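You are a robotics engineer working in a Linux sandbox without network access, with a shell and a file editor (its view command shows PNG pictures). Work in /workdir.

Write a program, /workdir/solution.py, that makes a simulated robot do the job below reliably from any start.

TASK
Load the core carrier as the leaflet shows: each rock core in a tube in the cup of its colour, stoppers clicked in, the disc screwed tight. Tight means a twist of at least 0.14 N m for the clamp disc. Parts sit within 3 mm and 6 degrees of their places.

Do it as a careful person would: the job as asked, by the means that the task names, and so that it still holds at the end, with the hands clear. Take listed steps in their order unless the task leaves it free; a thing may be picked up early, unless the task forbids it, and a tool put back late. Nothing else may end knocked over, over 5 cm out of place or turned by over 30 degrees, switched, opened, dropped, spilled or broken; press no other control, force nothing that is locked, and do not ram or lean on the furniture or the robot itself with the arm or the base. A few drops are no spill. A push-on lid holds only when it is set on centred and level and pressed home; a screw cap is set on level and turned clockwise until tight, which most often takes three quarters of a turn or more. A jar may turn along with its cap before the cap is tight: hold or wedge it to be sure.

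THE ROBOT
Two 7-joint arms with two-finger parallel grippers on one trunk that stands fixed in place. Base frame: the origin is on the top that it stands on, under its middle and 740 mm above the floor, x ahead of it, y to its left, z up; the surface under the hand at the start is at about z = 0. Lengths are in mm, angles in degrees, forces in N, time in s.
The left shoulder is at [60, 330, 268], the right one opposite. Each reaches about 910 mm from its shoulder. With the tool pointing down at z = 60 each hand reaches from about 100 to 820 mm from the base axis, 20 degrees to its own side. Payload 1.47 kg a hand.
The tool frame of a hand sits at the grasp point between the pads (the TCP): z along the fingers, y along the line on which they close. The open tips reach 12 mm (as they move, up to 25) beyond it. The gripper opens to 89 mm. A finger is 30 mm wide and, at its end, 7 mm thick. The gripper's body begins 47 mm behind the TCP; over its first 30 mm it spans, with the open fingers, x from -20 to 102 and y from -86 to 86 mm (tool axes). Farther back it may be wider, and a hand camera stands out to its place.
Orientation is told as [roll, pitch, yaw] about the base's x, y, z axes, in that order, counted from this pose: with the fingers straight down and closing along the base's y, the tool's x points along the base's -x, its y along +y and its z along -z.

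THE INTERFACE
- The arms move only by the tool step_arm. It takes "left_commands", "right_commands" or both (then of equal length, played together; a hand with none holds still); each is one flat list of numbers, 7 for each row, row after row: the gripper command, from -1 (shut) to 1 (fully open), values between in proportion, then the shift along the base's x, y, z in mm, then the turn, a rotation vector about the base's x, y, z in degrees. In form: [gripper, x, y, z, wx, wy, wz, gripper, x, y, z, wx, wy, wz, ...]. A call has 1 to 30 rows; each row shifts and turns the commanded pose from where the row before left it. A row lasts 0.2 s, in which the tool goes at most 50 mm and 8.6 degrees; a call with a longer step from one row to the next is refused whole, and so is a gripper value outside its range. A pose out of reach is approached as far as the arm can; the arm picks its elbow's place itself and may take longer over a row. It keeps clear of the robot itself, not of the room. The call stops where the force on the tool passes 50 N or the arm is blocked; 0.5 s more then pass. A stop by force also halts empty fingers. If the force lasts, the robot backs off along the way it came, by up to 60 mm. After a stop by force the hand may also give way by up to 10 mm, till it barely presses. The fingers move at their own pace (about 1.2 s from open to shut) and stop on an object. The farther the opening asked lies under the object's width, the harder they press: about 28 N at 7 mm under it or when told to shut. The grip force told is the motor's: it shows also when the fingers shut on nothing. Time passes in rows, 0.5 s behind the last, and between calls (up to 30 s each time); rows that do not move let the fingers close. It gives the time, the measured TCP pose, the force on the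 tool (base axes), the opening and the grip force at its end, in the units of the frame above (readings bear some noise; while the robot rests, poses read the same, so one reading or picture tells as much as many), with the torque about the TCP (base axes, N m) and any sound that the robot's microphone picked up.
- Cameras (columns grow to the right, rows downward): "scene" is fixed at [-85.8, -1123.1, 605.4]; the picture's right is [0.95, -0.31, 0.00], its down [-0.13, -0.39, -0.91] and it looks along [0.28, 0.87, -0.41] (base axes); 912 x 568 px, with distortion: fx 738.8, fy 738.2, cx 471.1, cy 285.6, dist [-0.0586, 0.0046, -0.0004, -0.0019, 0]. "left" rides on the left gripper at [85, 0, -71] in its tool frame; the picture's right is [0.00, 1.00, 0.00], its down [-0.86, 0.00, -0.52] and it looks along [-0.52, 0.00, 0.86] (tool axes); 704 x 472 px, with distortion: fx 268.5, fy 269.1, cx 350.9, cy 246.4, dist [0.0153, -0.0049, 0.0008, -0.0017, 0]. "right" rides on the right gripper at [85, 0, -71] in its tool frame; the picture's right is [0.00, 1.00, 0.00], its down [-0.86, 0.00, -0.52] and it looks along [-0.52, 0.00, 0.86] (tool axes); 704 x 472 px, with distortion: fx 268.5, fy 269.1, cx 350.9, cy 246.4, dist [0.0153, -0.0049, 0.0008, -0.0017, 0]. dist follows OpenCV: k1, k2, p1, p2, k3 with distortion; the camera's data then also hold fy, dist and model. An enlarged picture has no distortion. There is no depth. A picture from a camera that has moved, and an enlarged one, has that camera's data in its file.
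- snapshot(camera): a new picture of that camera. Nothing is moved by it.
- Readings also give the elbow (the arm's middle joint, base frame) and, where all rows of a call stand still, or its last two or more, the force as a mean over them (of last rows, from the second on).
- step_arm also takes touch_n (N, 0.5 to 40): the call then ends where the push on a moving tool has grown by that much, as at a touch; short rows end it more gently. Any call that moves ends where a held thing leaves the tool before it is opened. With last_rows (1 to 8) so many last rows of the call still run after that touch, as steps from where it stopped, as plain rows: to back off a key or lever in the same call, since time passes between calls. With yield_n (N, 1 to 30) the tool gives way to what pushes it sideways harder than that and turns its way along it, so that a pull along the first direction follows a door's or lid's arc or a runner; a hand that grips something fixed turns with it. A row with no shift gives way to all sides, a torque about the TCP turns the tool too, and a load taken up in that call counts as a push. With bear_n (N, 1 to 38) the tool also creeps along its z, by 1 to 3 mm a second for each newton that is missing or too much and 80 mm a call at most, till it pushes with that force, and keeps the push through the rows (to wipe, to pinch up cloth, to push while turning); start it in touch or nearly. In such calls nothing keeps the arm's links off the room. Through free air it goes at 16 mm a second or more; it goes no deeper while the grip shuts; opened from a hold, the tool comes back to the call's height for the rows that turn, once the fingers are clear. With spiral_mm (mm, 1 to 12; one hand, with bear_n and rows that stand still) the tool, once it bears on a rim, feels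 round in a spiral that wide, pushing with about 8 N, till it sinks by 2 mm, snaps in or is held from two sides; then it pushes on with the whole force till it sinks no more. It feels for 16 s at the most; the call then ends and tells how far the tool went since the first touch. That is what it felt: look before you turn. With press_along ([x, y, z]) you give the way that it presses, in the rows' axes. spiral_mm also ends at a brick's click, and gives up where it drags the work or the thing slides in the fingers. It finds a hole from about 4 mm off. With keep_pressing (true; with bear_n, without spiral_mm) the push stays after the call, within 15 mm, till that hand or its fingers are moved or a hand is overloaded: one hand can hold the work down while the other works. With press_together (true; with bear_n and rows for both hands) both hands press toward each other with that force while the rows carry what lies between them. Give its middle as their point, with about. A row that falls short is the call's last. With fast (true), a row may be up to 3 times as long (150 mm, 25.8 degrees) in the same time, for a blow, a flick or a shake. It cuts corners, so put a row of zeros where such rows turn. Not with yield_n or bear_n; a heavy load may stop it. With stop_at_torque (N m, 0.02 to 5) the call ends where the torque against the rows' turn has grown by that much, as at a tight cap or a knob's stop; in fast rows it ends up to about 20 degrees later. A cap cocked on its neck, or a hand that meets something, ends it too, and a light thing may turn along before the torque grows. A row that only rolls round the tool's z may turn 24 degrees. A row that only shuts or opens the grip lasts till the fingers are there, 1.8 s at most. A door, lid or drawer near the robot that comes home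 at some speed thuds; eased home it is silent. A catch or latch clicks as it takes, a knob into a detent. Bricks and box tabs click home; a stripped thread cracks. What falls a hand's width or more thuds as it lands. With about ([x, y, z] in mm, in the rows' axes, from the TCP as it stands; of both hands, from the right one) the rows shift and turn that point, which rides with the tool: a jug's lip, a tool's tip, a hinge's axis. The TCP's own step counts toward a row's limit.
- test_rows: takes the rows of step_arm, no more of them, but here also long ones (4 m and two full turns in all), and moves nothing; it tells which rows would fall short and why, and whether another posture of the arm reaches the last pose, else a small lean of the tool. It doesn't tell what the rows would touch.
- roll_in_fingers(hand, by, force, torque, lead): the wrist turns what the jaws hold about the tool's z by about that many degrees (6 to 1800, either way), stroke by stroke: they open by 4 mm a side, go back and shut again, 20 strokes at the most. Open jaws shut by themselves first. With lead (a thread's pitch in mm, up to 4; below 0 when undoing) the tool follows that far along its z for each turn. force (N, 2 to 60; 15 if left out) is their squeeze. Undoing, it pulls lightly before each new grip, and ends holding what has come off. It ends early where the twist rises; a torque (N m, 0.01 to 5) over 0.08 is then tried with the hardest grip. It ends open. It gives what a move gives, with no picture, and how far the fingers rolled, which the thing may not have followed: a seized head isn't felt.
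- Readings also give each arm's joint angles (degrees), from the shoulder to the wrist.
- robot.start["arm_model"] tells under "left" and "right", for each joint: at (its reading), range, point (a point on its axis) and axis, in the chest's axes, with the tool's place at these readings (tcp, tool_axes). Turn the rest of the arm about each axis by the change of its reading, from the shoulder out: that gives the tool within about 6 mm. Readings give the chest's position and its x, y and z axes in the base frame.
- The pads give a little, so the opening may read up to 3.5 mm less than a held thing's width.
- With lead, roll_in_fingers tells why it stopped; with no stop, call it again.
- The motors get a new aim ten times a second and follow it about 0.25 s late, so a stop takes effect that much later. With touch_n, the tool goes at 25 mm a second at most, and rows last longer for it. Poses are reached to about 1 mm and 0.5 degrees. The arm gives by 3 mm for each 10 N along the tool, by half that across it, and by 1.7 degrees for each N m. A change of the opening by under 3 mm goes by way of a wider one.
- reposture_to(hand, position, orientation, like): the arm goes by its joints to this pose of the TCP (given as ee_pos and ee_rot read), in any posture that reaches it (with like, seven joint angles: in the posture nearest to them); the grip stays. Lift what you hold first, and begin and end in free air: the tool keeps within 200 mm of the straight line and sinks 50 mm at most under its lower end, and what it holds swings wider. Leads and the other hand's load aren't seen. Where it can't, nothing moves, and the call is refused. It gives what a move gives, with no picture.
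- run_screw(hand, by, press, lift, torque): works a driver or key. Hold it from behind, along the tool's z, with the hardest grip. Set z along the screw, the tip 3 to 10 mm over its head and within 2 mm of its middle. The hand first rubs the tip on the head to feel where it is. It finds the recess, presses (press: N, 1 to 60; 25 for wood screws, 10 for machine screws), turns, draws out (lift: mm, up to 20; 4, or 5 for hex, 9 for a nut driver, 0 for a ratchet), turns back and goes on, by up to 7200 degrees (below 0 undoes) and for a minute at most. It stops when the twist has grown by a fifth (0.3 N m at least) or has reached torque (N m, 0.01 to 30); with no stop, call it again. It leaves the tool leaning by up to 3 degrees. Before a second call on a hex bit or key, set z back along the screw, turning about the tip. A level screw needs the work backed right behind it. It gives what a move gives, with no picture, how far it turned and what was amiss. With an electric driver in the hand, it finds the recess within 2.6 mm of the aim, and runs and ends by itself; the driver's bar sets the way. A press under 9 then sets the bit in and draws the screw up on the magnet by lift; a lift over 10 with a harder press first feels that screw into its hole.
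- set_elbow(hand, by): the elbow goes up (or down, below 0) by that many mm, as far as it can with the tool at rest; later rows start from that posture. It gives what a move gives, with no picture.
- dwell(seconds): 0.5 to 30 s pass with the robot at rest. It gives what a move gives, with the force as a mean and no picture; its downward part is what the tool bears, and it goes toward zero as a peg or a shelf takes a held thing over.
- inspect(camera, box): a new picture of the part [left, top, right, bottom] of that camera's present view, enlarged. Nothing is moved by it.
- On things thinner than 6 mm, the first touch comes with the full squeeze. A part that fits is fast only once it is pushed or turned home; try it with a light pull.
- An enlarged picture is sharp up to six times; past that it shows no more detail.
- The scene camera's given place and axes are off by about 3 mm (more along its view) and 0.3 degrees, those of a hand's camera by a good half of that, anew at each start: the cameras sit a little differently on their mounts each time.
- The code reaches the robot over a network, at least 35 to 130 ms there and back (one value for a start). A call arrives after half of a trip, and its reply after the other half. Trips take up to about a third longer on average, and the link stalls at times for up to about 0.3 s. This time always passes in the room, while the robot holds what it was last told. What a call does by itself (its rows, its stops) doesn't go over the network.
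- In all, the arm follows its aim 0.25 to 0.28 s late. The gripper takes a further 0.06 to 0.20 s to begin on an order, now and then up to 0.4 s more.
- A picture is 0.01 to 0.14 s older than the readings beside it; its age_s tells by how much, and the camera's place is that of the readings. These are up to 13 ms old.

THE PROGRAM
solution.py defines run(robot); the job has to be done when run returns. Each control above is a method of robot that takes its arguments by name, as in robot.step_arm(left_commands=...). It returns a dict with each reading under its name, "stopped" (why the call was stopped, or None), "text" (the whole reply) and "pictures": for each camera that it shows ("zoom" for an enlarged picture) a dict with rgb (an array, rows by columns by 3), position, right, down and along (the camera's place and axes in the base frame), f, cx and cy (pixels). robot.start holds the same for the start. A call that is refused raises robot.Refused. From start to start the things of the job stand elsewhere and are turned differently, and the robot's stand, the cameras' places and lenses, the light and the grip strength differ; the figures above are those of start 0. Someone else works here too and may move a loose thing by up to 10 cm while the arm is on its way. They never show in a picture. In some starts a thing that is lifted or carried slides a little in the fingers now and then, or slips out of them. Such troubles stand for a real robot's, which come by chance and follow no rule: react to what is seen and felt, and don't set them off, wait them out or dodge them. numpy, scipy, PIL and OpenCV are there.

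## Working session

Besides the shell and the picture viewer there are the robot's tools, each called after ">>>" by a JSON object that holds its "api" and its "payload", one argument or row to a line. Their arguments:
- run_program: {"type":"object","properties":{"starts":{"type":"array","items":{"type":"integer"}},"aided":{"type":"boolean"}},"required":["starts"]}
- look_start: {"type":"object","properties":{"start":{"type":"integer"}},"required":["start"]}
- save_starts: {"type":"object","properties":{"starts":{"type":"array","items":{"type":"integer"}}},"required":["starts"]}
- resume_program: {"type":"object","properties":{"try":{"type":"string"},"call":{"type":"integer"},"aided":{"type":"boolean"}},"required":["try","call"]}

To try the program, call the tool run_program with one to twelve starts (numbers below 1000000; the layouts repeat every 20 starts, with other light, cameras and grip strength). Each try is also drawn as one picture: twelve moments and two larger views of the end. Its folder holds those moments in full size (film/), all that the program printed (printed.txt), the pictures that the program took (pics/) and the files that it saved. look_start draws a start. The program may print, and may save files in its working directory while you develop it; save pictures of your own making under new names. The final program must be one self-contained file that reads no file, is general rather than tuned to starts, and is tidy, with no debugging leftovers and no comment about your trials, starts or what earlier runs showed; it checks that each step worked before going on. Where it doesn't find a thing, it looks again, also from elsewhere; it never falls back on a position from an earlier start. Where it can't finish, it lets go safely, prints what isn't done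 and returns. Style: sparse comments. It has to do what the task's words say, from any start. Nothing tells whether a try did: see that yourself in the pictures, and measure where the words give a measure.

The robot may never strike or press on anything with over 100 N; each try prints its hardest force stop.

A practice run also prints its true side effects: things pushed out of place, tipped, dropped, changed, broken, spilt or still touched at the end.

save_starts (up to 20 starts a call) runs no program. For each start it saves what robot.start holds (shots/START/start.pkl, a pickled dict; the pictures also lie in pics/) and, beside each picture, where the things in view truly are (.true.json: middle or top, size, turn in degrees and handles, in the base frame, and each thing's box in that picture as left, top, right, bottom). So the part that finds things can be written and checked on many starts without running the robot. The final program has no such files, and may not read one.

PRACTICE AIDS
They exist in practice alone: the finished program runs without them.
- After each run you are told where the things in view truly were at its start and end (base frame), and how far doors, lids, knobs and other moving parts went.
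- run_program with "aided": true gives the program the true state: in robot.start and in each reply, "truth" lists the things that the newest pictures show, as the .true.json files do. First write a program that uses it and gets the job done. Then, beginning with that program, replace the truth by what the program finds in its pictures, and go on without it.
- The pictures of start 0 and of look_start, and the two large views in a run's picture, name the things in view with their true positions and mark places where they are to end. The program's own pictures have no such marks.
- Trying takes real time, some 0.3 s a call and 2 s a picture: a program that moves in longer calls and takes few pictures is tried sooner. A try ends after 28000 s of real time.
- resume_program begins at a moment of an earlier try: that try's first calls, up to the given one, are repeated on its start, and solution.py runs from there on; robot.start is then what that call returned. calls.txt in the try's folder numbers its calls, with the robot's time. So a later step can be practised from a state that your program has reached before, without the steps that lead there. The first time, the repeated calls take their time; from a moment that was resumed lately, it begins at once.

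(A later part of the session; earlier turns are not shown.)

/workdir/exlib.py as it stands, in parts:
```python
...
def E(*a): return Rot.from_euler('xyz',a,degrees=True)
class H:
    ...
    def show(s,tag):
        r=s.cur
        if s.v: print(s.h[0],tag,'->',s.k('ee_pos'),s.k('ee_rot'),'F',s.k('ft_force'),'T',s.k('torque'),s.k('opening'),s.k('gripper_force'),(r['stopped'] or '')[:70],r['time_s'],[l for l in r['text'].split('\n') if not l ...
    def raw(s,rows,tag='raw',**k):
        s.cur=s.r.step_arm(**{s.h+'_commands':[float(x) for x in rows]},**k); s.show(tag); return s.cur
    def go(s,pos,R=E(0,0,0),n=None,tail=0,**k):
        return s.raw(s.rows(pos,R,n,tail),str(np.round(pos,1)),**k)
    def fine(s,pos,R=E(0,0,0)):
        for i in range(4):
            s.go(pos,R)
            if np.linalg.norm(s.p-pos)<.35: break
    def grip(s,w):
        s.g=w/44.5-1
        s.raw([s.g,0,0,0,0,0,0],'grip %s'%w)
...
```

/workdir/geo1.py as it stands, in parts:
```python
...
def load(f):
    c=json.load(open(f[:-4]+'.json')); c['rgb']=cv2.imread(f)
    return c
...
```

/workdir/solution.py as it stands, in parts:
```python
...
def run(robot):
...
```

>>> {"api": "run_program", "payload": {
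  "starts": [0],
  "aided": true
}}

```text
start 0: the program ran to its end; ended at 156 s after 138 calls; force stops 0; side effects: pressed on blue bench with the arm or base; picture: runs/004_start0/film.png
truly, at the start (base frame, mm): core tube middle [242.0, 213.0, 29.0], turned 106.0 degrees; red rock core middle [404.0, -4.0, 22.0], turned 14.0 degrees; core tube middle [468.0, 37.0, 29.0], turned 140.0 degrees; black rock core middle [265.0, -213.0, 22.0], turned 125.0 degrees; core tube middle [452.0, 267.0, 29.0], turned -48.0 degrees; white rock core middle [270.0, -256.0, 22.0], turned 45.0 degrees; core tube middle [222.0, 67.0, 29.0], turned -47.0 degrees; green rock core middle [275.0, -129.0, 22.0], turned 121.0 degrees; tube stopper middle [211.0, 161.0, 10.0], turned 31.0 degrees; tube stopper middle [393.0, 56.0, 10.0], turned -133.0 degrees; tube stopper middle [223.0, -78.0, 10.0], turned -105.0 degrees; tube stopper middle [423.0, -154.0, 10.0], turned -44.0 degrees; clamp disc middle [362.0, -305.0, 12.0], turned 81.0 degrees; core carrier leaflet middle [614.0, -50.0, 133.0], turned -90.0 degrees
truly, at the end (base frame, mm): core tube middle [242.0, 213.0, 29.0], turned 106.0 degrees; red rock core middle [404.0, -4.0, 22.0], turned 14.0 degrees; core tube middle [468.0, 37.0, 29.0], turned 140.0 degrees; black rock core middle [265.0, -213.0, 22.0], turned 125.0 degrees; core tube middle [452.0, 267.0, 29.0], turned -48.0 degrees; white rock core middle [270.0, -256.0, 22.0], turned 45.0 degrees; core tube middle [179.0, 69.0, 14.0], turned -89.0 degrees; green rock core middle [275.0, -128.0, 22.0], turned 122.0 degrees; tube stopper middle [211.0, 161.0, 10.0], turned 31.0 degrees; tube stopper middle [393.0, 56.0, 10.0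], turned -133.0 degrees; tube stopper middle [223.0, -78.0, 10.0], turned -105.0 degrees; tube stopper middle [424.0, -155.0, 10.0], turned -43.0 degrees; clamp disc middle [362.0, -304.0, 12.0], turned 81.0 degrees; core carrier leaflet middle [614.0, -50.0, 133.0], turned -90.0 degrees
2, -0.01, 0.03] 27.1 28.5  135.2 ['hardest press of base, trunk or arm so far: 172 N', 'stops so far: 3']
r [222  67 160] -> [222.1, 65.2, 160.8] [-0.1, 0.1, -90.1] F [0.0, 0.1, -0.4] T [0.01, -0.05, 0.01] 27.1 27.5  136.4 ['hardest press of base, trunk or arm so far: 172 N', 'stops so far: 3']
r raw -> [222.3, 65.7, 160.6] [-0.1, 0.1, -90.1] F [0.2, -0.5, 0.0] T [-0.01, 0.0, 0.01] 27.1 28.1  137.6 ['hardest press of base, trunk or arm so far: 172 N', 'stops so far: 3']
r [ 330 -100  170] -> [330.5, -98.8, 169.0] [-0.2, 0.1, -90.1] F [-0.7, -0.5, -0.2] T [0.02, 0.01, 0.05] 27.1 27.7  139.3 ['hardest press of base, trunk or arm so far: 172 N', 'stops so far: 3']
l [330  75 260] -> [331.4, 74.8, 258.7] [0.1, 30.9, 89.8] F [-0.2, -0.2, -0.1] T [-0.02, 0.02, -0.04] 89.0 0.0  141.1 ['hardest press of base, trunk or arm so far: 172 N', 'stops so far: 3']
r [330   0 160] -> [328.6, 0.3, 160.0] [-32.8, 89.8, -123.1] F [-0.2, 0.6, 0.0] T [0.01, 0.01, -0.01] 27.1 28.2  144.4 ['hardest press of base, trunk or arm so far: 172 N', 'stops so far: 3']
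r [330   0 160] -> [326.6, -0.3, 164.4] [177.0, 68.4, 87.6] F [0.3, -0.1, -0.3] T [0.0, 0.0, -0.02] 27.1 27.4 stopped in row 5 (right hand): the arm was blocked (forearm on somethi 146.8 ['the right forearm leant on something, up to 42 N', 'hardest press of base, trunk or arm so far: 172 N', 'stops so far: 4']
r [ 330 -100  170] -> [330.0, -100.3, 170.1] [0.1, 0.0, -90.3] F [0.6, 0.3, -1.3] T [0.0, -0.02, 0.0] 27.1 28.0  150.3 ['hardest press of base, trunk or arm so far: 172 N', 'stops so far: 4']
r [222  67 160] -> [218.5, 69.4, 160.9] [0.5, -0.2, -89.7] F [-0.8, -0.7, -0.8] T [0.11, -0.25, 0.07] 27.1 28.0  151.9 ['hardest press of base, trunk or arm so far: 172 N', 'stops so far: 4']
r [222  67  78] -> [222.0, 67.5, 126.7] [0.0, -0.1, -89.7] F [-0.2, 0.1, 0.4] T [-0.01, 0.0, 0.0] 27.1 28.1  152.8 ['hardest press of base, trunk or arm so far: 172 N', 'stops so far: 4']
r [222  67  65] -> [222.2, 67.7, 127.2] [0.0, 0.0, -89.7] F [0.9, -0.6, -0.7] T [-0.01, -0.03, 0.0] 27.1 28.1  153.6 ['hardest press of base, trunk or arm so far: 172 N', 'stops so far: 4']
r grip 42 -> [222.3, 67.7, 127.2] [-0.5, 0.1, -89.7] F [-0.2, 0.2, 0.5] T [0.02, 0.0, -0.02] 41.9 0.1  155.0 ['hardest press of base, trunk or arm so far: 172 N', 'stops so far: 4']
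r [222  67 160] -> [221.8, 67.0, 161.2] [0.1, 0.1, -90.2] F [-0.7, -0.6, -0.1] T [0.17, -0.06, -0.03] 41.9 0.1  155.7 ['hardest press of base, trunk or arm so far: 172 N', 'stops so far: 4']
```

```bash
cd /workdir; cut -c1-200 runs/004_start0/printed.txt | sed -E 's/ T \[[^]]*\]//; s/\[.hardest.*//' | sed -n '1,52p;113,140p'; cd runs/004_start0/pics; python3 -c "
from PIL import Image
import glob
fs=sorted(glob.glob('*zoom.png'))
o=Image.new('RGB',(704*3,474*4))
for i,f in enumerate(fs): o.paste(Image.open(f).resize((704,474)),((i%3)*704,(i//3)*474))
o.save('/workdir/pics/z.png'); print(fs)"
```

```text
r [ 330 -250  150] -> [328.4, -251.7, 150.2] [-0.1, 0.0, 0.0] F [0.0, 0.4, 0.1] 88.7 0.2  1.6 
r step x 0 -> [328.7, -251.8, 150.7] [0.0, -0.1, 0.0] F [-1.1, -0.7, -0.2] 88.7 0.1  2.3 
r step x 0 -> [328.7, -251.9, 150.7] [0.0, -0.1, 0.0] F [0.1, 0.8, -0.2] 88.7 0.2  3.1 
r step x 0.5 -> [329.6, -252.1, 150.6] [0.0, -0.1, 0.0] F [-0.1, -0.8, 0.6] 88.7 0.1  3.9 
r step x 0.5 -> [330.2, -251.3, 150.4] [0.0, -0.1, 0.0] F [0.0, 0.2, 0.2] 88.7 0.0  4.6 
r step x 0.5 -> [330.1, -251.3, 150.3] [0.0, -0.1, 0.0] F [0.5, 0.4, 0.2] 88.7 0.2  5.4 
r step x -0.5 -> [330.5, -250.1, 149.4] [0.0, 0.0, 0.0] F [-1.1, 0.5, -0.2] 88.7 0.1  6.1 
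r step x -0.5 -> [330.4, -250.1, 149.5] [0.0, -0.1, 0.0] F [-0.8, 0.1, 0.9] 88.7 0.1  6.9 
r step x -0.5 -> [328.9, -250.8, 149.3] [0.0, -0.1, 0.0] F [-0.6, 1.0, -0.6] 88.7 0.1  7.6 
r step x 1 -> [330.3, -250.1, 149.6] [0.0, 0.0, 0.0] F [0.3, 0.7, 0.2] 88.7 0.1  8.4 
r step x -1 -> [329.3, -249.9, 150.4] [0.0, -0.1, 0.0] F [-0.3, 0.0, -0.1] 88.7 0.2  9.2 
r step x 2 -> [331.5, -250.5, 150.5] [0.0, 0.0, 0.0] F [0.0, 0.1, 0.4] 88.7 0.1  10.0 
r step x -2 -> [329.9, -250.0, 150.3] [0.0, -0.1, 0.0] F [0.0, -0.1, 0.3] 88.7 0.1  10.7 
r step y 0 -> [329.9, -250.0, 150.3] [0.0, -0.1, 0.0] F [-0.1, -0.6, -0.1] 88.7 0.0  11.5 
r step y 0.5 -> [330.3, -249.2, 150.3] [0.0, -0.1, 0.0] F [0.0, 0.2, 0.4] 88.7 0.0  12.2 
r step y 0.5 -> [330.2, -249.2, 150.3] [0.0, -0.1, 0.0] F [-0.1, -0.5, -0.5] 88.7 0.0  13.0 
r step y 0.5 -> [329.6, -247.4, 150.2] [0.0, -0.1, 0.0] F [0.0, 0.0, -0.7] 88.7 0.1  13.8 
r step y -0.5 -> [330.2, -248.9, 151.2] [0.0, -0.1, 0.0] F [0.5, -0.9, 0.3] 88.7 0.0  14.5 
r step y -0.5 -> [330.1, -249.4, 150.7] [0.0, -0.1, 0.0] F [0.1, 0.3, -0.3] 88.7 0.1  15.4 
r step y -0.5 -> [330.1, -249.3, 150.7] [0.0, -0.1, 0.0] F [0.0, 0.4, 0.0] 88.7 0.3  16.2 
r step y 1 -> [330.1, -249.3, 150.7] [0.0, -0.1, 0.0] F [-0.2, -0.4, -0.7] 88.7 0.0  16.9 
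r step y -1 -> [330.1, -249.3, 150.7] [0.0, -0.1, 0.0] F [-0.5, -0.3, 0.8] 88.7 0.2  17.7 
r step y 2 -> [330.4, -248.5, 149.5] [0.0, 0.0, 0.0] F [1.0, -0.3, 0.3] 88.7 0.1  18.6 
r step y -2 -> [329.9, -250.0, 149.9] [0.0, -0.1, 0.1] F [0.0, -0.4, -0.5] 88.7 0.1  19.3 
l [330  75 260] -> [329.3, 75.4, 260.2] [-0.1, 30.9, 90.2] F [0.2, -0.2, 0.8] 89.0 0.1  22.3 
r [ 362 -305  150] -> [362.8, -306.5, 149.8] [-0.3, 0.3, -90.2] F [-0.2, -0.7, -0.6] 88.7 0.0  25.2 
r grip 46 -> [362.6, -306.2, 150.1] [0.1, 0.1, -90.1] F [-0.7, -1.1, -0.3] 46.1 0.0  26.6 
r [ 362 -305   63] -> [362.5, -304.0, 63.4] [-0.3, 0.1, -90.1] F [0.0, 0.2, -0.4] 46.1 0.1  27.8 
r [ 362 -305   63] -> [361.5, -305.0, 63.0] [0.3, 0.0, -90.0] F [0.1, -0.2, 0.1] 46.1 0.0  28.5 
r [ 362 -305   63] -> [361.8, -305.2, 63.1] [-0.1, 0.1, -90.1] F [0.1, -0.4, 0.4] 46.1 0.0  29.3 
r [ 362 -305   33] -> [363.2, -306.4, 32.4] [-0.2, -0.1, -90.0] F [-1.0, 0.3, 0.3] 46.1 0.1  30.1 
r [ 362 -305   33] -> [361.3, -304.2, 32.9] [0.0, -0.1, -89.9] F [0.3, -0.7, -1.1] 46.1 0.1  30.8 
r [ 362 -305   33] -> [362.5, -304.9, 32.9] [0.0, -0.1, -90.0] F [0.8, -0.1, -0.2] 46.1 0.2  31.6 
r [ 362 -305   33] -> [361.5, -304.5, 33.1] [0.1, 0.4, -90.0] F [-0.8, 0.2, 0.2] 46.1 0.1  32.3 
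r grip 0 -> [361.7, -304.4, 33.2] [0.2, 0.4, -90.0] F [0.4, -0.1, -0.2] 31.7 28.0  33.7 
r raw -> [361.7, -304.4, 33.2] [0.2, 0.4, -90.0] F [1.5, -0.3, 0.4] 31.7 27.7  34.9 
r [ 362 -305  160] -> [360.8, -306.9, 161.5] [0.2, -0.3, -89.9] F [0.6, 0.5, -1.1] 31.7 27.9  36.3 
r raw -> [361.0, -307.3, 161.3] [0.2, -0.2, -89.9] F [-0.7, -0.3, -0.7] 31.7 27.6  37.4 
r [ 330 -100  170] -> [331.5, -98.9, 169.3] [-0.1, 0.1, -89.9] F [-0.5, -0.1, -0.4] 31.7 27.7  40.0 
r [330   0 160] -> [329.2, -0.2, 159.5] [-33.8, 89.6, -123.6] F [-0.2, 0.0, -0.8] 31.7 27.7  44.1 
r [330   0 160] -> [325.5, 2.1, 174.8] [178.1, 73.1, 88.9] F [-0.3, -0.3, -0.4] 31.7 28.3 stopped in row 4 (right hand): the arm was blocked (forearm on somethi 46.3 ['the right
r [ 330 -100  170] -> [329.7, -100.6, 171.2] [-0.1, 0.0, -90.1] F [0.4, -0.1, -0.9] 31.7 27.3  49.9 
r [ 362 -305  160] -> [363.0, -305.3, 158.3] [0.1, -0.3, -90.0] F [0.4, -0.4, -1.3] 31.7 27.8  51.8 
r [ 362 -305   43] -> [360.6, -304.5, 43.6] [-0.1, 0.2, -89.9] F [0.2, 0.3, -0.4] 31.7 27.6  53.0 
r [ 362 -305   30] -> [363.1, -304.8, 32.9] [0.0, 0.2, -89.9] F [-0.6, 0.2, -0.3] 31.7 27.9 stopped in row 5 (right hand): the force on the tool changed by as muc 54.8 
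r grip 46 -> [362.4, -304.6, 33.0] [0.0, 0.2, -89.9] F [0.4, 0.1, 0.5] 46.1 0.1  55.9 
r [ 362 -305  160] -> [361.1, -305.0, 158.7] [0.3, -0.2, -90.0] F [-1.3, 1.0, 0.7] 46.1 0.0  57.3 
r [ 423 -154  150] -> [423.8, -155.7, 150.9] [0.0, 0.1, -90.0] F [1.0, 0.6, 0.1] 46.1 0.1  59.6 
r grip 43 -> [423.1, -154.3, 151.1] [0.0, 0.1, -90.0] F [-0.9, 0.4, 0.2] 42.9 0.0  61.6 
r [ 423 -154   65] -> [425.5, -153.9, 65.1] [-0.2, -0.1, -90.0] F [1.0, 0.2, 1.0] 42.9 0.1  62.8 
r [ 423 -154   65] -> [423.2, -153.4, 64.8] [-0.1, 0.0, -90.0] F [-0.5, -0.8, 0.1] 42.9 0.0  63.5 
r [ 423 -154   65] -> [423.0, -154.4, 65.0] [-0.1, 0.0, -90.0] F [-0.7, -0.6, 0.5] 42.9 0.0  64.3 
r [ 330 -100  170] -> [330.0, -100.3, 170.1] [0.1, 0.0, -90.3] F [0.6, 0.3, -1.3] 27.1 28.0  150.3 
r [222  67 160] -> [218.5, 69.4, 160.9] [0.5, -0.2, -89.7] F [-0.8, -0.7, -0.8] 27.1 28.0  151.9 
r [222  67  78] -> [222.0, 67.5, 126.7] [0.0, -0.1, -89.7] F [-0.2, 0.1, 0.4] 27.1 28.1  152.8 
r [222  67  65] -> [222.2, 67.7, 127.2] [0.0, 0.0, -89.7] F [0.9, -0.6, -0.7] 27.1 28.1  153.6 
r grip 42 -> [222.3, 67.7, 127.2] [-0.5, 0.1, -89.7] F [-0.2, 0.2, 0.5] 41.9 0.1  155.0 
r [222  67 160] -> [221.8, 67.0, 161.2] [0.1, 0.1, -90.2] F [-0.7, -0.6, -0.1] 41.9 0.1  155.7 
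['043_zoom.png', '050_zoom.png', '054_zoom.png', '077_zoom.png', '084_zoom.png', '088_zoom.png', '111_zoom.png', '118_zoom.png', '121_zoom.png', '144_zoom.png', '153_zoom.png', '156_zoom.png']
```

View /workdir/pics/z.png

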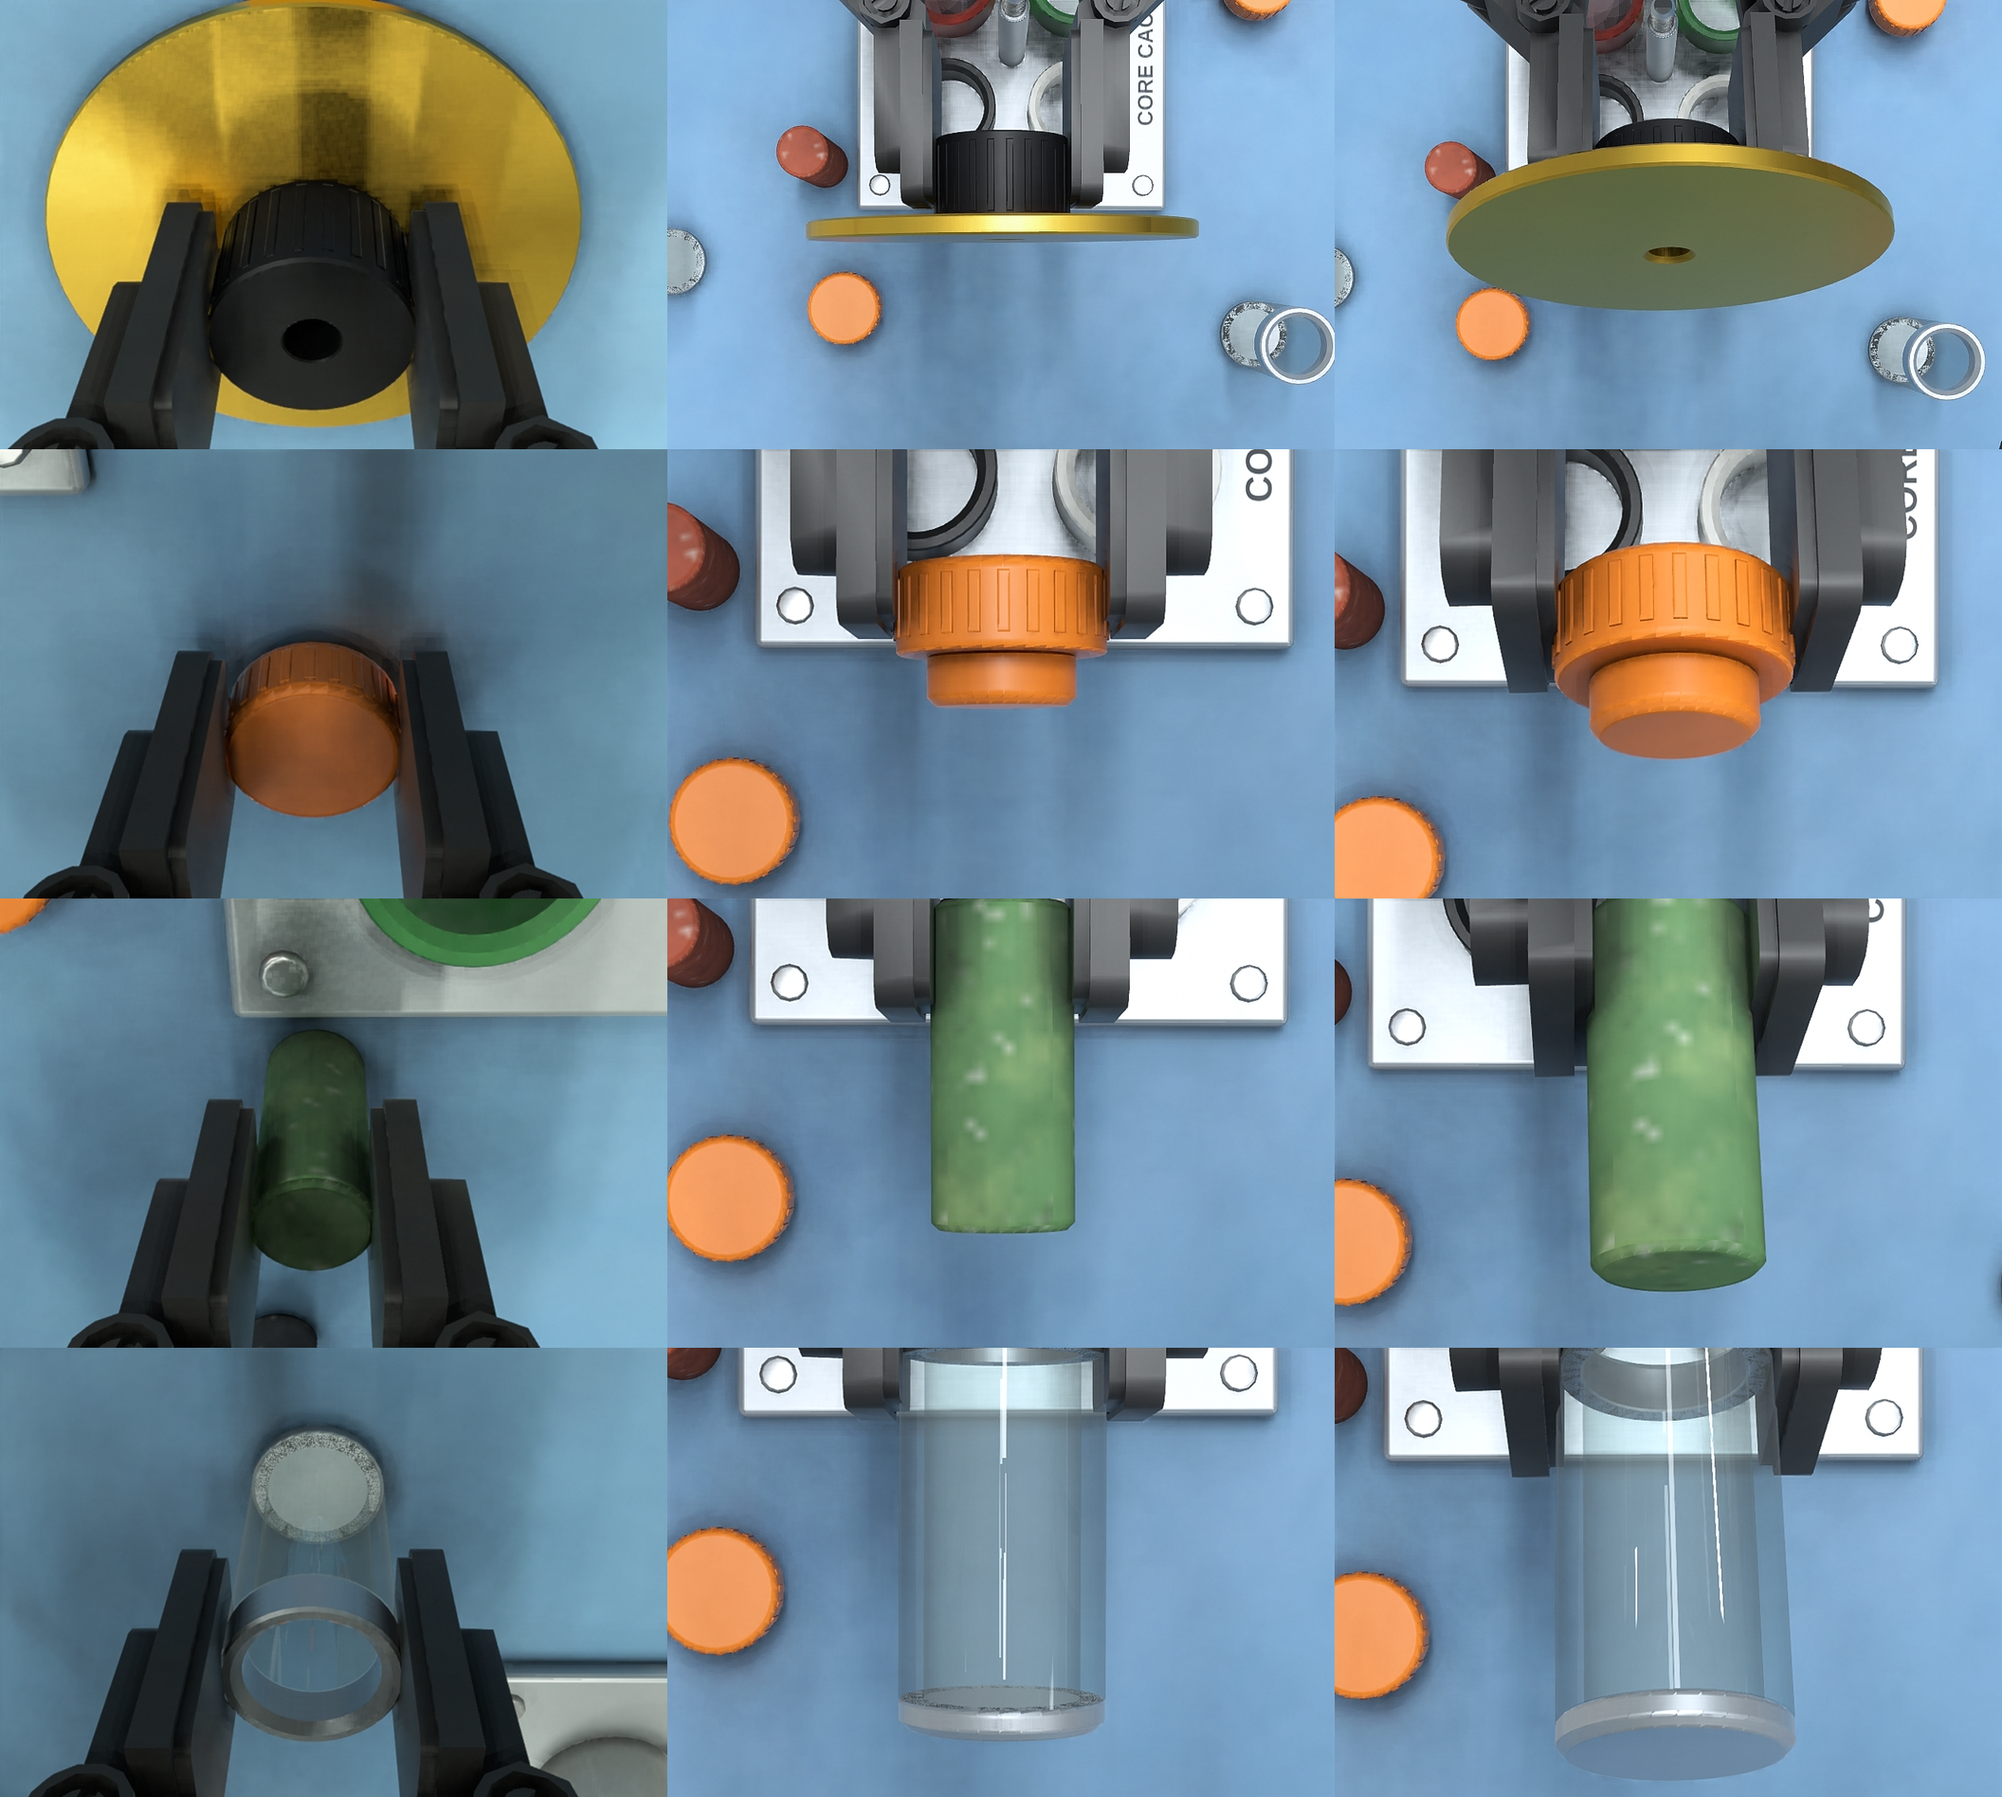

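```bash
cd /workdir
cat > kin1.py <<'E'
import pickle,numpy as np
from scipy.spatial.transform import Rotation as Rot
np.set_printoptions(precision=1,suppress=True,linewidth=160)
def fk(m,q):
    R=np.eye(3);t=np.zeros(3);pts=[];ax=[]
    for a,p,d in zip(np.array(m['axis']),np.array(m['point']),np.radians(np.array(q)-m['at'])):
        pts.append(R@p+t);ax.append(R@a)
        Q=Rot.from_rotvec(a/np.linalg.norm(a)*d).as_matrix(); t=R@(p-Q@p)+t; R=R@Q
    return R@m['tcp']+t+[0,0,268],R@np.array(m['tool_axes']).T,np.array(pts)+[0,0,268],np.array(ax)
D=np.diag([-1,1,-1.])
def track(m,q,p1,R1,n=30):
    q=np.array(q,float);p0,R0,_,_=fk(m,q);w=Rot.from_matrix(R1@R0.T).as_rotvec()
    for s in list(np.linspace(0,1,n))+[1,1]:
        p,R,pts,ax=fk(m,q)
        e=np.r_[(p0+s*(p1-p0)-p)/1000,(Rot.from_rotvec(w*s)*Rot.from_matrix(R0@R.T)).as_rotvec()]
        J=np.vstack([np.cross(ax,p-pts).T/1000,ax.T]); q+=np.degrees(np.linalg.pinv(J)@e)
    return q
if __name__=='__main__':
    d=pickle.load(open('shots/0/start.pkl','rb'))
    for side,seq in [('left',[([401.4,-49.4,252],[.2,-19.8,-.1],[52.3,-1.3,1.6,118.7,-20.2,52.6,-115.3]),([330.2,-61.9,128.9],[0,-.3,0],[51.4,8.4,4.1,124.2,-1.1,47.2,-123.6])]),('right',[([329.7,-401.7,300.7],[0,0,0],[56.7,-64.5,-41.3,135.7,-37.1,99.4,-151.1]),([361.8,-303.7,70.1],[0,0,0],[75.7,-47.5,-76.9,156.9,-59.7,56.6,-131.7])])]:
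        m=d['arm_model'][side];q=m['at']
        print(fk(m,np.zeros(7)))
        for p,e,qq in seq:
            q=track(m,q,np.array(p),Rot.from_euler('xyz',e,degrees=True).as_matrix()@D);print(q,np.array(qq),fk(m,qq)[0]-p);q=qq
    for s in range(20):
        d=pickle.load(open(f'shots/{s}/start.pkl','rb'));print(s,np.array(d['left_joint angles']),np.array(d['right_joint angles']))
E
python3 kin1.py
```

```text
(array([ -40.9,  330.1, 1150.3]), array([[-1.,  0., -0.],
       [-0., -1.,  0.],
       [-0.,  0.,  1.]]), array([[  60. ,  330. ,  268. ],
       [  60. ,  330. ,  268. ],
       [  60. ,  330. ,  561. ],
       [ 112.6,  330. ,  561.1],
       [  35.1,  330. ,  903.5],
       [  35.1,  330. ,  903.5],
       [ -40.9,  330. , 1000.5]]), array([[ 0.,  0., -1.],
       [-0.,  1.,  0.],
       [ 0.,  0., -1.],
       [-0.,  1., -0.],
       [ 0.,  0., -1.],
       [-0.,  1., -0.],
       [ 0., -0., -1.]]))
[  53.3   -1.3    0.6  118.7  -20.3   52.6 -115.2] [  52.3   -1.3    1.6  118.7  -20.2   52.6 -115.3] [-0.5 -0.2 -0.3]
[  52.2    8.4    3.3  124.2   -1.    47.2 -123.8] [  51.4    8.4    4.1  124.2   -1.1   47.2 -123.6] [0.7 0.2 0.2]
(array([ -41. , -330. , 1150.3]), array([[-1.,  0., -0.],
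       [-0., -1.,  0.],
       [-0.,  0.,  1.]]), array([[  60. , -330. ,  268. ],
       [  60. , -330. ,  268. ],
       [  60. , -330. ,  561.1],
       [ 112.6, -330. ,  561. ],
       [  35.1, -330. ,  903.4],
       [  35.1, -330. ,  903.4],
       [ -41. , -330. , 1000.5]]), array([[ 0.,  0.,  1.],
       [-0.,  1.,  0.],
       [-0.,  0.,  1.],
       [-0.,  1., -0.],
       [-0., -0.,  1.],
       [-0.,  1., -0.],
       [-0.,  0.,  1.]]))
[  56.9  -64.5  -41.3  135.6  -37.2   99.5 -151. ] [  56.7  -64.5  -41.3  135.7  -37.1   99.4 -151.1] [-0.2 -0.1  0. ]
[  75.5  -47.7  -76.8  157.   -59.9   56.4 -131.7] [  75.7  -47.5  -76.9  156.9  -59.7   56.6 -131.7] [-0.6 -0.4 -0.6]
0 [  48.7  -16.3  -10.7  110.8   -3.    85.2 -141.2] [  74.   -42.7  -43.3  128.5  -27.8   85.9 -138.6]
1 [  24.4    8.1   15.9   95.6   -2.3   76.6 -139.3] [-33.6  -4.5  19.8 110.3   1.6  74.  165.7]
2 [  36.7   -8.7    3.6  116.8    0.6   71.8 -139.8] [-81.1 -16.4  20.2 118.8   5.8  76.8 117. ]
3 [  22.2   -1.3    4.3  109.8    0.1   71.4 -153.6] [  74.2  -42.   -45.7  132.7  -29.1   80.8 -138.1]
4 [  63.3  -45.9  -35.8  128.2  -24.9   91.5 -144.1] [  24.4    6.5   14.    85.2   -1.6   88.5 -141.7]
5 [  37.6  -14.3   -0.9  106.2   -0.2   88.1 -143.2] [  77.2  -37.6  -45.6  126.2  -26.1   82.8 -138.3]
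6 [  80.3  -56.8  -39.4  122.7  -33.2  104.3 -133.1] [  47.5  -17.7  -10.6  123.9   -3.3   73.5 -141.7]
7 [  62.9  -42.2  -25.2  126.7  -16.6   92.6 -137.1] [  46.5  -16.8   -9.1  110.2   -2.6   86.3 -142. ]
8 [  31.3    8.     8.    85.3   -1.1   86.9 -140.7] [-61.8 -19.6  45.6 122.3  14.6  72.2 157.5]
9 [  37.5  -22.2  -15.8  123.7   -6.    77.8 -155.8] [  62.6  -24.1  -24.1  122.8   -9.8   79.6 -137.9]
10 [-42.5 -38.2  27.4 134.3  16.8  81.  157. ] [  36.9   -8.8    3.6  109.9    0.6   78.8 -139.7]
11 [-55.7 -24.8  16.9 124.4   7.1  79.5 138.4] [  42.8    2.1    4.8  105.3   -0.2   72.6 -132.3]
12 [-48.7 -40.4  22.  130.6  14.1  87.8 147.9] [  58.5   -6.3  -15.5  114.2   -1.7   71.9 -136.4]
13 [  32.7   -5.9   -3.1  114.2   -0.3   71.7 -150.2] [  73.3  -45.1  -40.3  124.1  -27.3   92.9 -139.1]
14 [  35.8   -9.7    4.   112.3    0.7   77.4 -140.4] [-54.1 -41.5  35.3 127.9  22.5  88.1 153.1]
15 [  75.9  -22.5  -51.6  121.5  -18.2   73.8 -148.2] [  94.1  -38.9  -54.4  110.1  -30.8   94.4 -135.9]
16 [  48.2   -5.6    5.8   98.2    0.6   87.4 -126. ] [-50.4 -40.2  24.9 131.2  15.8  86.4 148.1]
17 [  62.7  -28.2  -24.2  120.2  -11.2   86.  -138.1] [  56.6  -18.2  -17.6  111.6   -5.4   85.8 -139.8]
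18 [  60.7  -27.5  -22.3  115.4  -10.1   90.3 -139.3] [  83.4  -18.3  -50.3  117.6  -14.5   74.8 -141.7]
19 [  26.6    6.8   12.6   92.3   -1.5   81.  -140.6] [  65.1  -53.8  -34.6  127.3  -27.7   99.7 -142.2]
```

View /workdir/shots/19/pics/000_scene.png

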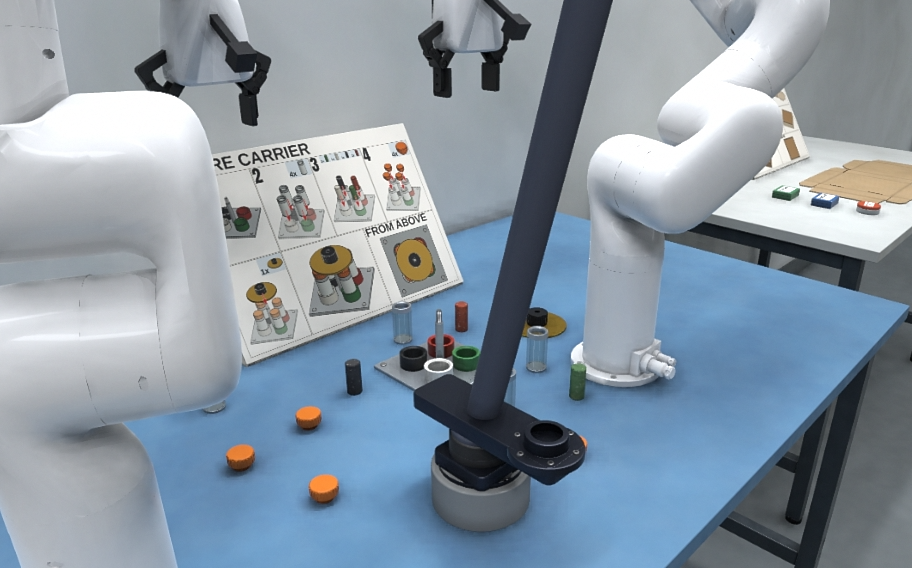

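View /workdir/shots/18/pics/000_scene.png

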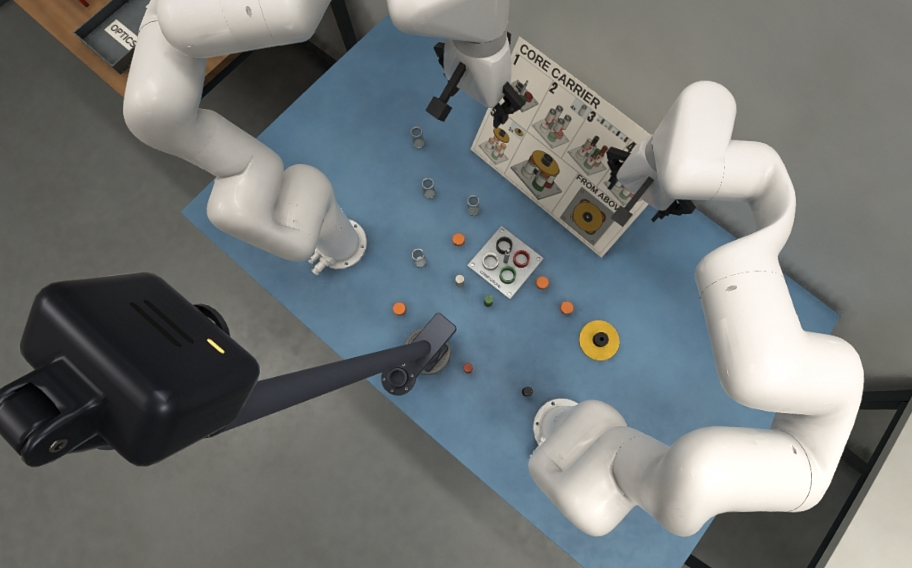

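```bash
cd /workdir
cat exlib.py > solution.py; cat >> solution.py <<'E'
def run(robot):
    L=H(robot,'left');R=H(robot,'right')
    def pick(A,x,y,z,w,Y):
        A.v=False
        A.go([x,y,180],Y); A.grip(w+12); A.go([x,y,z+30],Y); A.fine([x,y,z],Y); A.grip(0); A.go([x,y,180],Y); A.v=True
    cups={'w':(299,-25),'g':(299,-75),'k':(349,-25),'r':(349,-75)}
    yl={'w':135,'g':45,'k':45,'r':135}; yr={'w':-45,'g':-135,'k':-135,'r':-45}
    R.go([330,-450,300])
    for c,(x,y) in zip('wgkr',[(222,67),(242,213),(452,267),(468,37)]):
        pick(L,x,y,61,28,E(0,0,45)); Y=E(0,0,yl[c]); cx,cy=cups[c]
        if c=='k': cx+=2
        if c=='r': cy+=2.5
        L.v=False; L.go([cx,cy,180],Y); L.go([cx,cy,100],Y); L.fine([cx,cy,92],Y); L.v=True; L.show('over cup')
        L.go([cx,cy,60],Y,n=8,touch_n=8); L.raw([-1,0,0,0,0,0,0]*2,'bear',bear_n=8); L.v=False; L.grip(38); L.go([cx,cy,180],Y)
    L.go([324,-50,150],E(0,0,45),tail=2); robot.inspect(camera='left',box=[241,130,461,290])
    L.go([330,350,300],E(0,0,45))
    for c,(x,y) in zip('wgkr',[(270,-256),(275,-129),(265,-213),(404,-4)]):
        pick(R,x,y,57,20,E(0,0,-90) if c in 'wgk' else E(0,0,-135)); Y=E(0,0,yr[c]); cx,cy=cups[c]
        if c=='k': cx+=1
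        if c=='r': cy+=2
        R.v=False; R.go([cx,cy,180],Y); R.go([cx,cy,135],Y); R.fine([cx,cy,126],Y); R.v=True; R.show('over tube')
        if c=='w': robot.inspect(camera='right',box=[231,200,471,360])
        R.go([cx,cy,91],Y,n=8,touch_n=8); R.grip(30); R.v=False; R.go([cx,cy,180],Y)
    R.go([324,-50,150],E(0,0,-45),tail=2); robot.inspect(camera='right',box=[241,130,461,290])
    R.go([330,-450,300],E(0,0,-45))
    for c,(x,y) in zip('wgkr',[(211,161),(393,56),(223,-78),(423,-154)]):
        pick(L,x,y,34,29,E(0,0,45) if c!='k' else E(0,0,0)); Y=E(0,0,yl[c]); cx,cy=cups[c]
        if c=='k': cx+=1
        if c=='r': cy+=2
        L.v=False; L.go([cx,cy,180],Y); L.go([cx,cy,112],Y); L.fine([cx,cy,103],Y); L.v=True; L.show('over tube')
        if c=='w': robot.inspect(camera='left',box=[231,200,471,360])
        L.go([cx,cy,86],Y,n=8,touch_n=5)
        for f in (5,10,15,20,30): L.raw([-1,0,0,0,0,0,0]*3,'bear %d'%f,bear_n=f)
        L.grip(38); L.v=False; L.go([cx,cy,180],Y)
    L.go([324,-50,150],E(0,0,45),tail=2); robot.inspect(camera='left',box=[241,130,461,290])
    L.go([330,350,300],E(0,0,45))
    robot.inspect(camera='scene',box=[450,270,570,350])
    Y=E(0,0,-90)
    pick(R,362,-305,32,32,Y); R.go([324,-50,180],Y); R.fine([324,-50,135],Y)
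    robot.inspect(camera='scene',box=[450,260,570,340])
    R.go([324,-50,100],Y,n=10,touch_n=4)
    robot.inspect(camera='scene',box=[450,260,570,340])
    R.raw([-1,0,0,0,0,0,0]*3,'bear',bear_n=5)
    for i in range(3):
        R.cur=robot.roll_in_fingers(hand='right',by=720,force=20,torque=.2,lead=1.25); R.show('roll')
        robot.inspect(camera='scene',box=[450,260,570,340])
    R.grip(50); R.go([324,-50,160],Y,tail=2); robot.inspect(camera='right',box=[241,150,461,310])
E
```

```text
(no output)
```

>>> {"api": "run_program", "payload": {
  "starts": [0],
  "aided": true
}}

```text
start 0: the program ran to its end; ended at 428 s after 278 calls; force stops 0; side effects: none; picture: runs/005_start0/film.png
truly, at the start (base frame, mm): core tube middle [242.0, 213.0, 29.0], turned 106.0 degrees; red rock core middle [404.0, -4.0, 22.0], turned 14.0 degrees; core tube middle [468.0, 37.0, 29.0], turned 140.0 degrees; black rock core middle [265.0, -213.0, 22.0], turned 125.0 degrees; core tube middle [452.0, 267.0, 29.0], turned -48.0 degrees; white rock core middle [270.0, -256.0, 22.0], turned 45.0 degrees; core tube middle [222.0, 67.0, 29.0], turned -47.0 degrees; green rock core middle [275.0, -129.0, 22.0], turned 121.0 degrees; tube stopper middle [211.0, 161.0, 10.0], turned 31.0 degrees; tube stopper middle [393.0, 56.0, 10.0], turned -133.0 degrees; tube stopper middle [223.0, -78.0, 10.0], turned -105.0 degrees; tube stopper middle [423.0, -154.0, 10.0], turned -44.0 degrees; clamp disc middle [362.0, -305.0, 12.0], turned 81.0 degrees; core carrier leaflet middle [614.0, -50.0, 133.0], turned -90.0 degrees
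truly, at the end (base frame, mm): core tube middle [299.0, -75.0, 35.0], turned 106.0 degrees; red rock core middle [351.0, -76.0, 32.0], turned 104.0 degrees; core tube middle [351.0, -75.0, 35.0], turned -127.0 degrees; black rock core middle [349.0, -25.0, 32.0], turned 71.0 degrees; core tube middle [350.0, -25.0, 35.0], turned -60.0 degrees; white rock core middle [299.0, -24.0, 32.0], turned 88.0 degrees; core tube middle [299.0, -24.0, 35.0], turned 42.0 degrees; green rock core middle [299.0, -75.0, 32.0], turned 80.0 degrees; tube stopper middle [299.0, -24.0, 67.0], turned 123.0 degrees; tube stopper middle [299.0, -75.0, 67.0], turned -133.0 degrees; tube stopper middle [350.0, -25.0, 67.0], turned -59.0 degrees; tube stopper middle [351.0, -75.0, 67.0], turned 47.0 degrees; clamp disc middle [325.0, -50.0, 88.0], turned 85.0 degrees; core carrier leaflet middle [614.0, -50.0, 133.0], turned -90.0 degrees
 97.2] [0.0, -0.1, 134.9] F [-0.2, -0.2, -0.5] T [-0.01, -0.01, 0.0] 28.7 28.1 stopped in row 5 (left hand): the force on the tool changed by as much 293.0 
l bear 5 -> [350.4, -73.9, 94.9] [0.0, 0.1, 134.9] F [0.6, -0.1, 3.2] T [0.02, -0.03, -0.01] 28.7 27.9  294.1 
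l bear 10 -> [350.8, -75.0, 90.9] [0.1, 0.5, 134.9] F [0.9, -2.6, 6.1] T [-0.06, -0.01, 0.01] 28.7 28.0  295.3 ['heard: snap']
l bear 15 -> [351.4, -75.8, 90.5] [0.1, 0.4, 134.9] F [-0.3, 1.7, 14.6] T [0.09, 0.12, 0.0] 28.7 27.4  296.4 
l bear 20 -> [351.9, -76.3, 90.5] [0.0, 0.6, 134.9] F [-1.5, 1.0, 20.0] T [0.13, 0.1, -0.01] 28.7 27.4  297.6 
l bear 30 -> [351.9, -78.1, 89.6] [0.0, 0.8, 134.9] F [-4.5, 4.1, 29.9] T [0.17, 0.11, 0.04] 28.7 28.1  298.8 
l grip 38 -> [351.5, -77.6, 89.9] [0.1, 0.8, 134.9] F [0.1, -0.3, 0.3] T [-0.02, 0.0, -0.03] 37.5 0.0  300.8 
r [324 -50 180] -> [326.2, -50.9, 179.5] [0.1, 0.0, -90.0] F [-0.4, 0.5, -1.3] T [0.01, -0.02, 0.03] 31.5 28.1  320.9 
r [324 -50 135] -> [323.5, -50.3, 135.7] [0.1, 0.0, -89.9] F [0.2, -0.7, -0.1] T [-0.01, 0.0, -0.02] 31.5 28.1  322.6 
r [324 -50 135] -> [323.9, -49.3, 135.1] [0.1, 0.0, -89.9] F [-0.7, 0.3, -1.2] T [0.01, -0.01, -0.02] 31.5 27.9  323.5 
r [324 -50 135] -> [324.8, -49.9, 134.5] [0.1, 0.0, -89.9] F [-0.2, -0.3, -0.3] T [0.04, -0.03, 0.0] 31.5 28.4  324.3 
r [324 -50 135] -> [323.8, -50.7, 135.2] [-0.4, 0.1, -90.4] F [-0.2, -0.3, -2.0] T [0.01, 0.02, 0.0] 31.5 28.0  325.1 
r [324 -50 100] -> [325.1, -50.5, 113.1] [0.1, -0.1, -89.9] F [0.2, -0.2, 0.4] T [0.0, -0.02, 0.0] 31.5 28.0 stopped in row 9 (right hand): the force on the tool changed by as muc 327.4 
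r bear -> [325.1, -50.5, 113.1] [0.1, -0.1, -90.0] F [1.2, -1.5, 5.5] T [-0.03, 0.01, -0.03] 31.5 27.6  328.6 
r roll -> [325.1, -50.1, 110.5] [0.4, 0.1, 90.1] F [-0.1, 0.0, 0.6] T [0.03, 0.01, 0.02] 47.6 0.0  371.1 ['fingers rolled: 720.0', 'strokes: 5']
r roll -> [324.7, -49.6, 110.1] [0.1, -0.4, 133.3] F [-0.6, -0.2, -0.2] T [0.0, -0.02, 0.02] 47.3 0.0 the twist at the wrist rose to the torque asked for 409.4 ['fingers rolled: 345.0', 'strokes: 4']
r roll -> [324.5, -49.4, 109.9] [0.1, -0.4, 130.4] F [0.6, -0.3, -0.7] T [0.01, 0.03, 0.01] 47.3 0.0 the twist at the wrist rose to the torque asked for 421.9 ['fingers rolled: 1.0', 'strokes: 2']
r grip 50 -> [324.5, -49.4, 109.8] [0.1, -0.4, 130.4] F [0.0, -1.4, -0.1] T [0.0, 0.01, 0.02] 50.4 0.1  423.3 
r [324 -50 160] -> [324.5, -49.2, 160.7] [0.2, 0.0, -90.2] F [0.3, 0.1, 0.7] T [-0.05, 0.01, 0.01] 50.4 0.0  427.9
```

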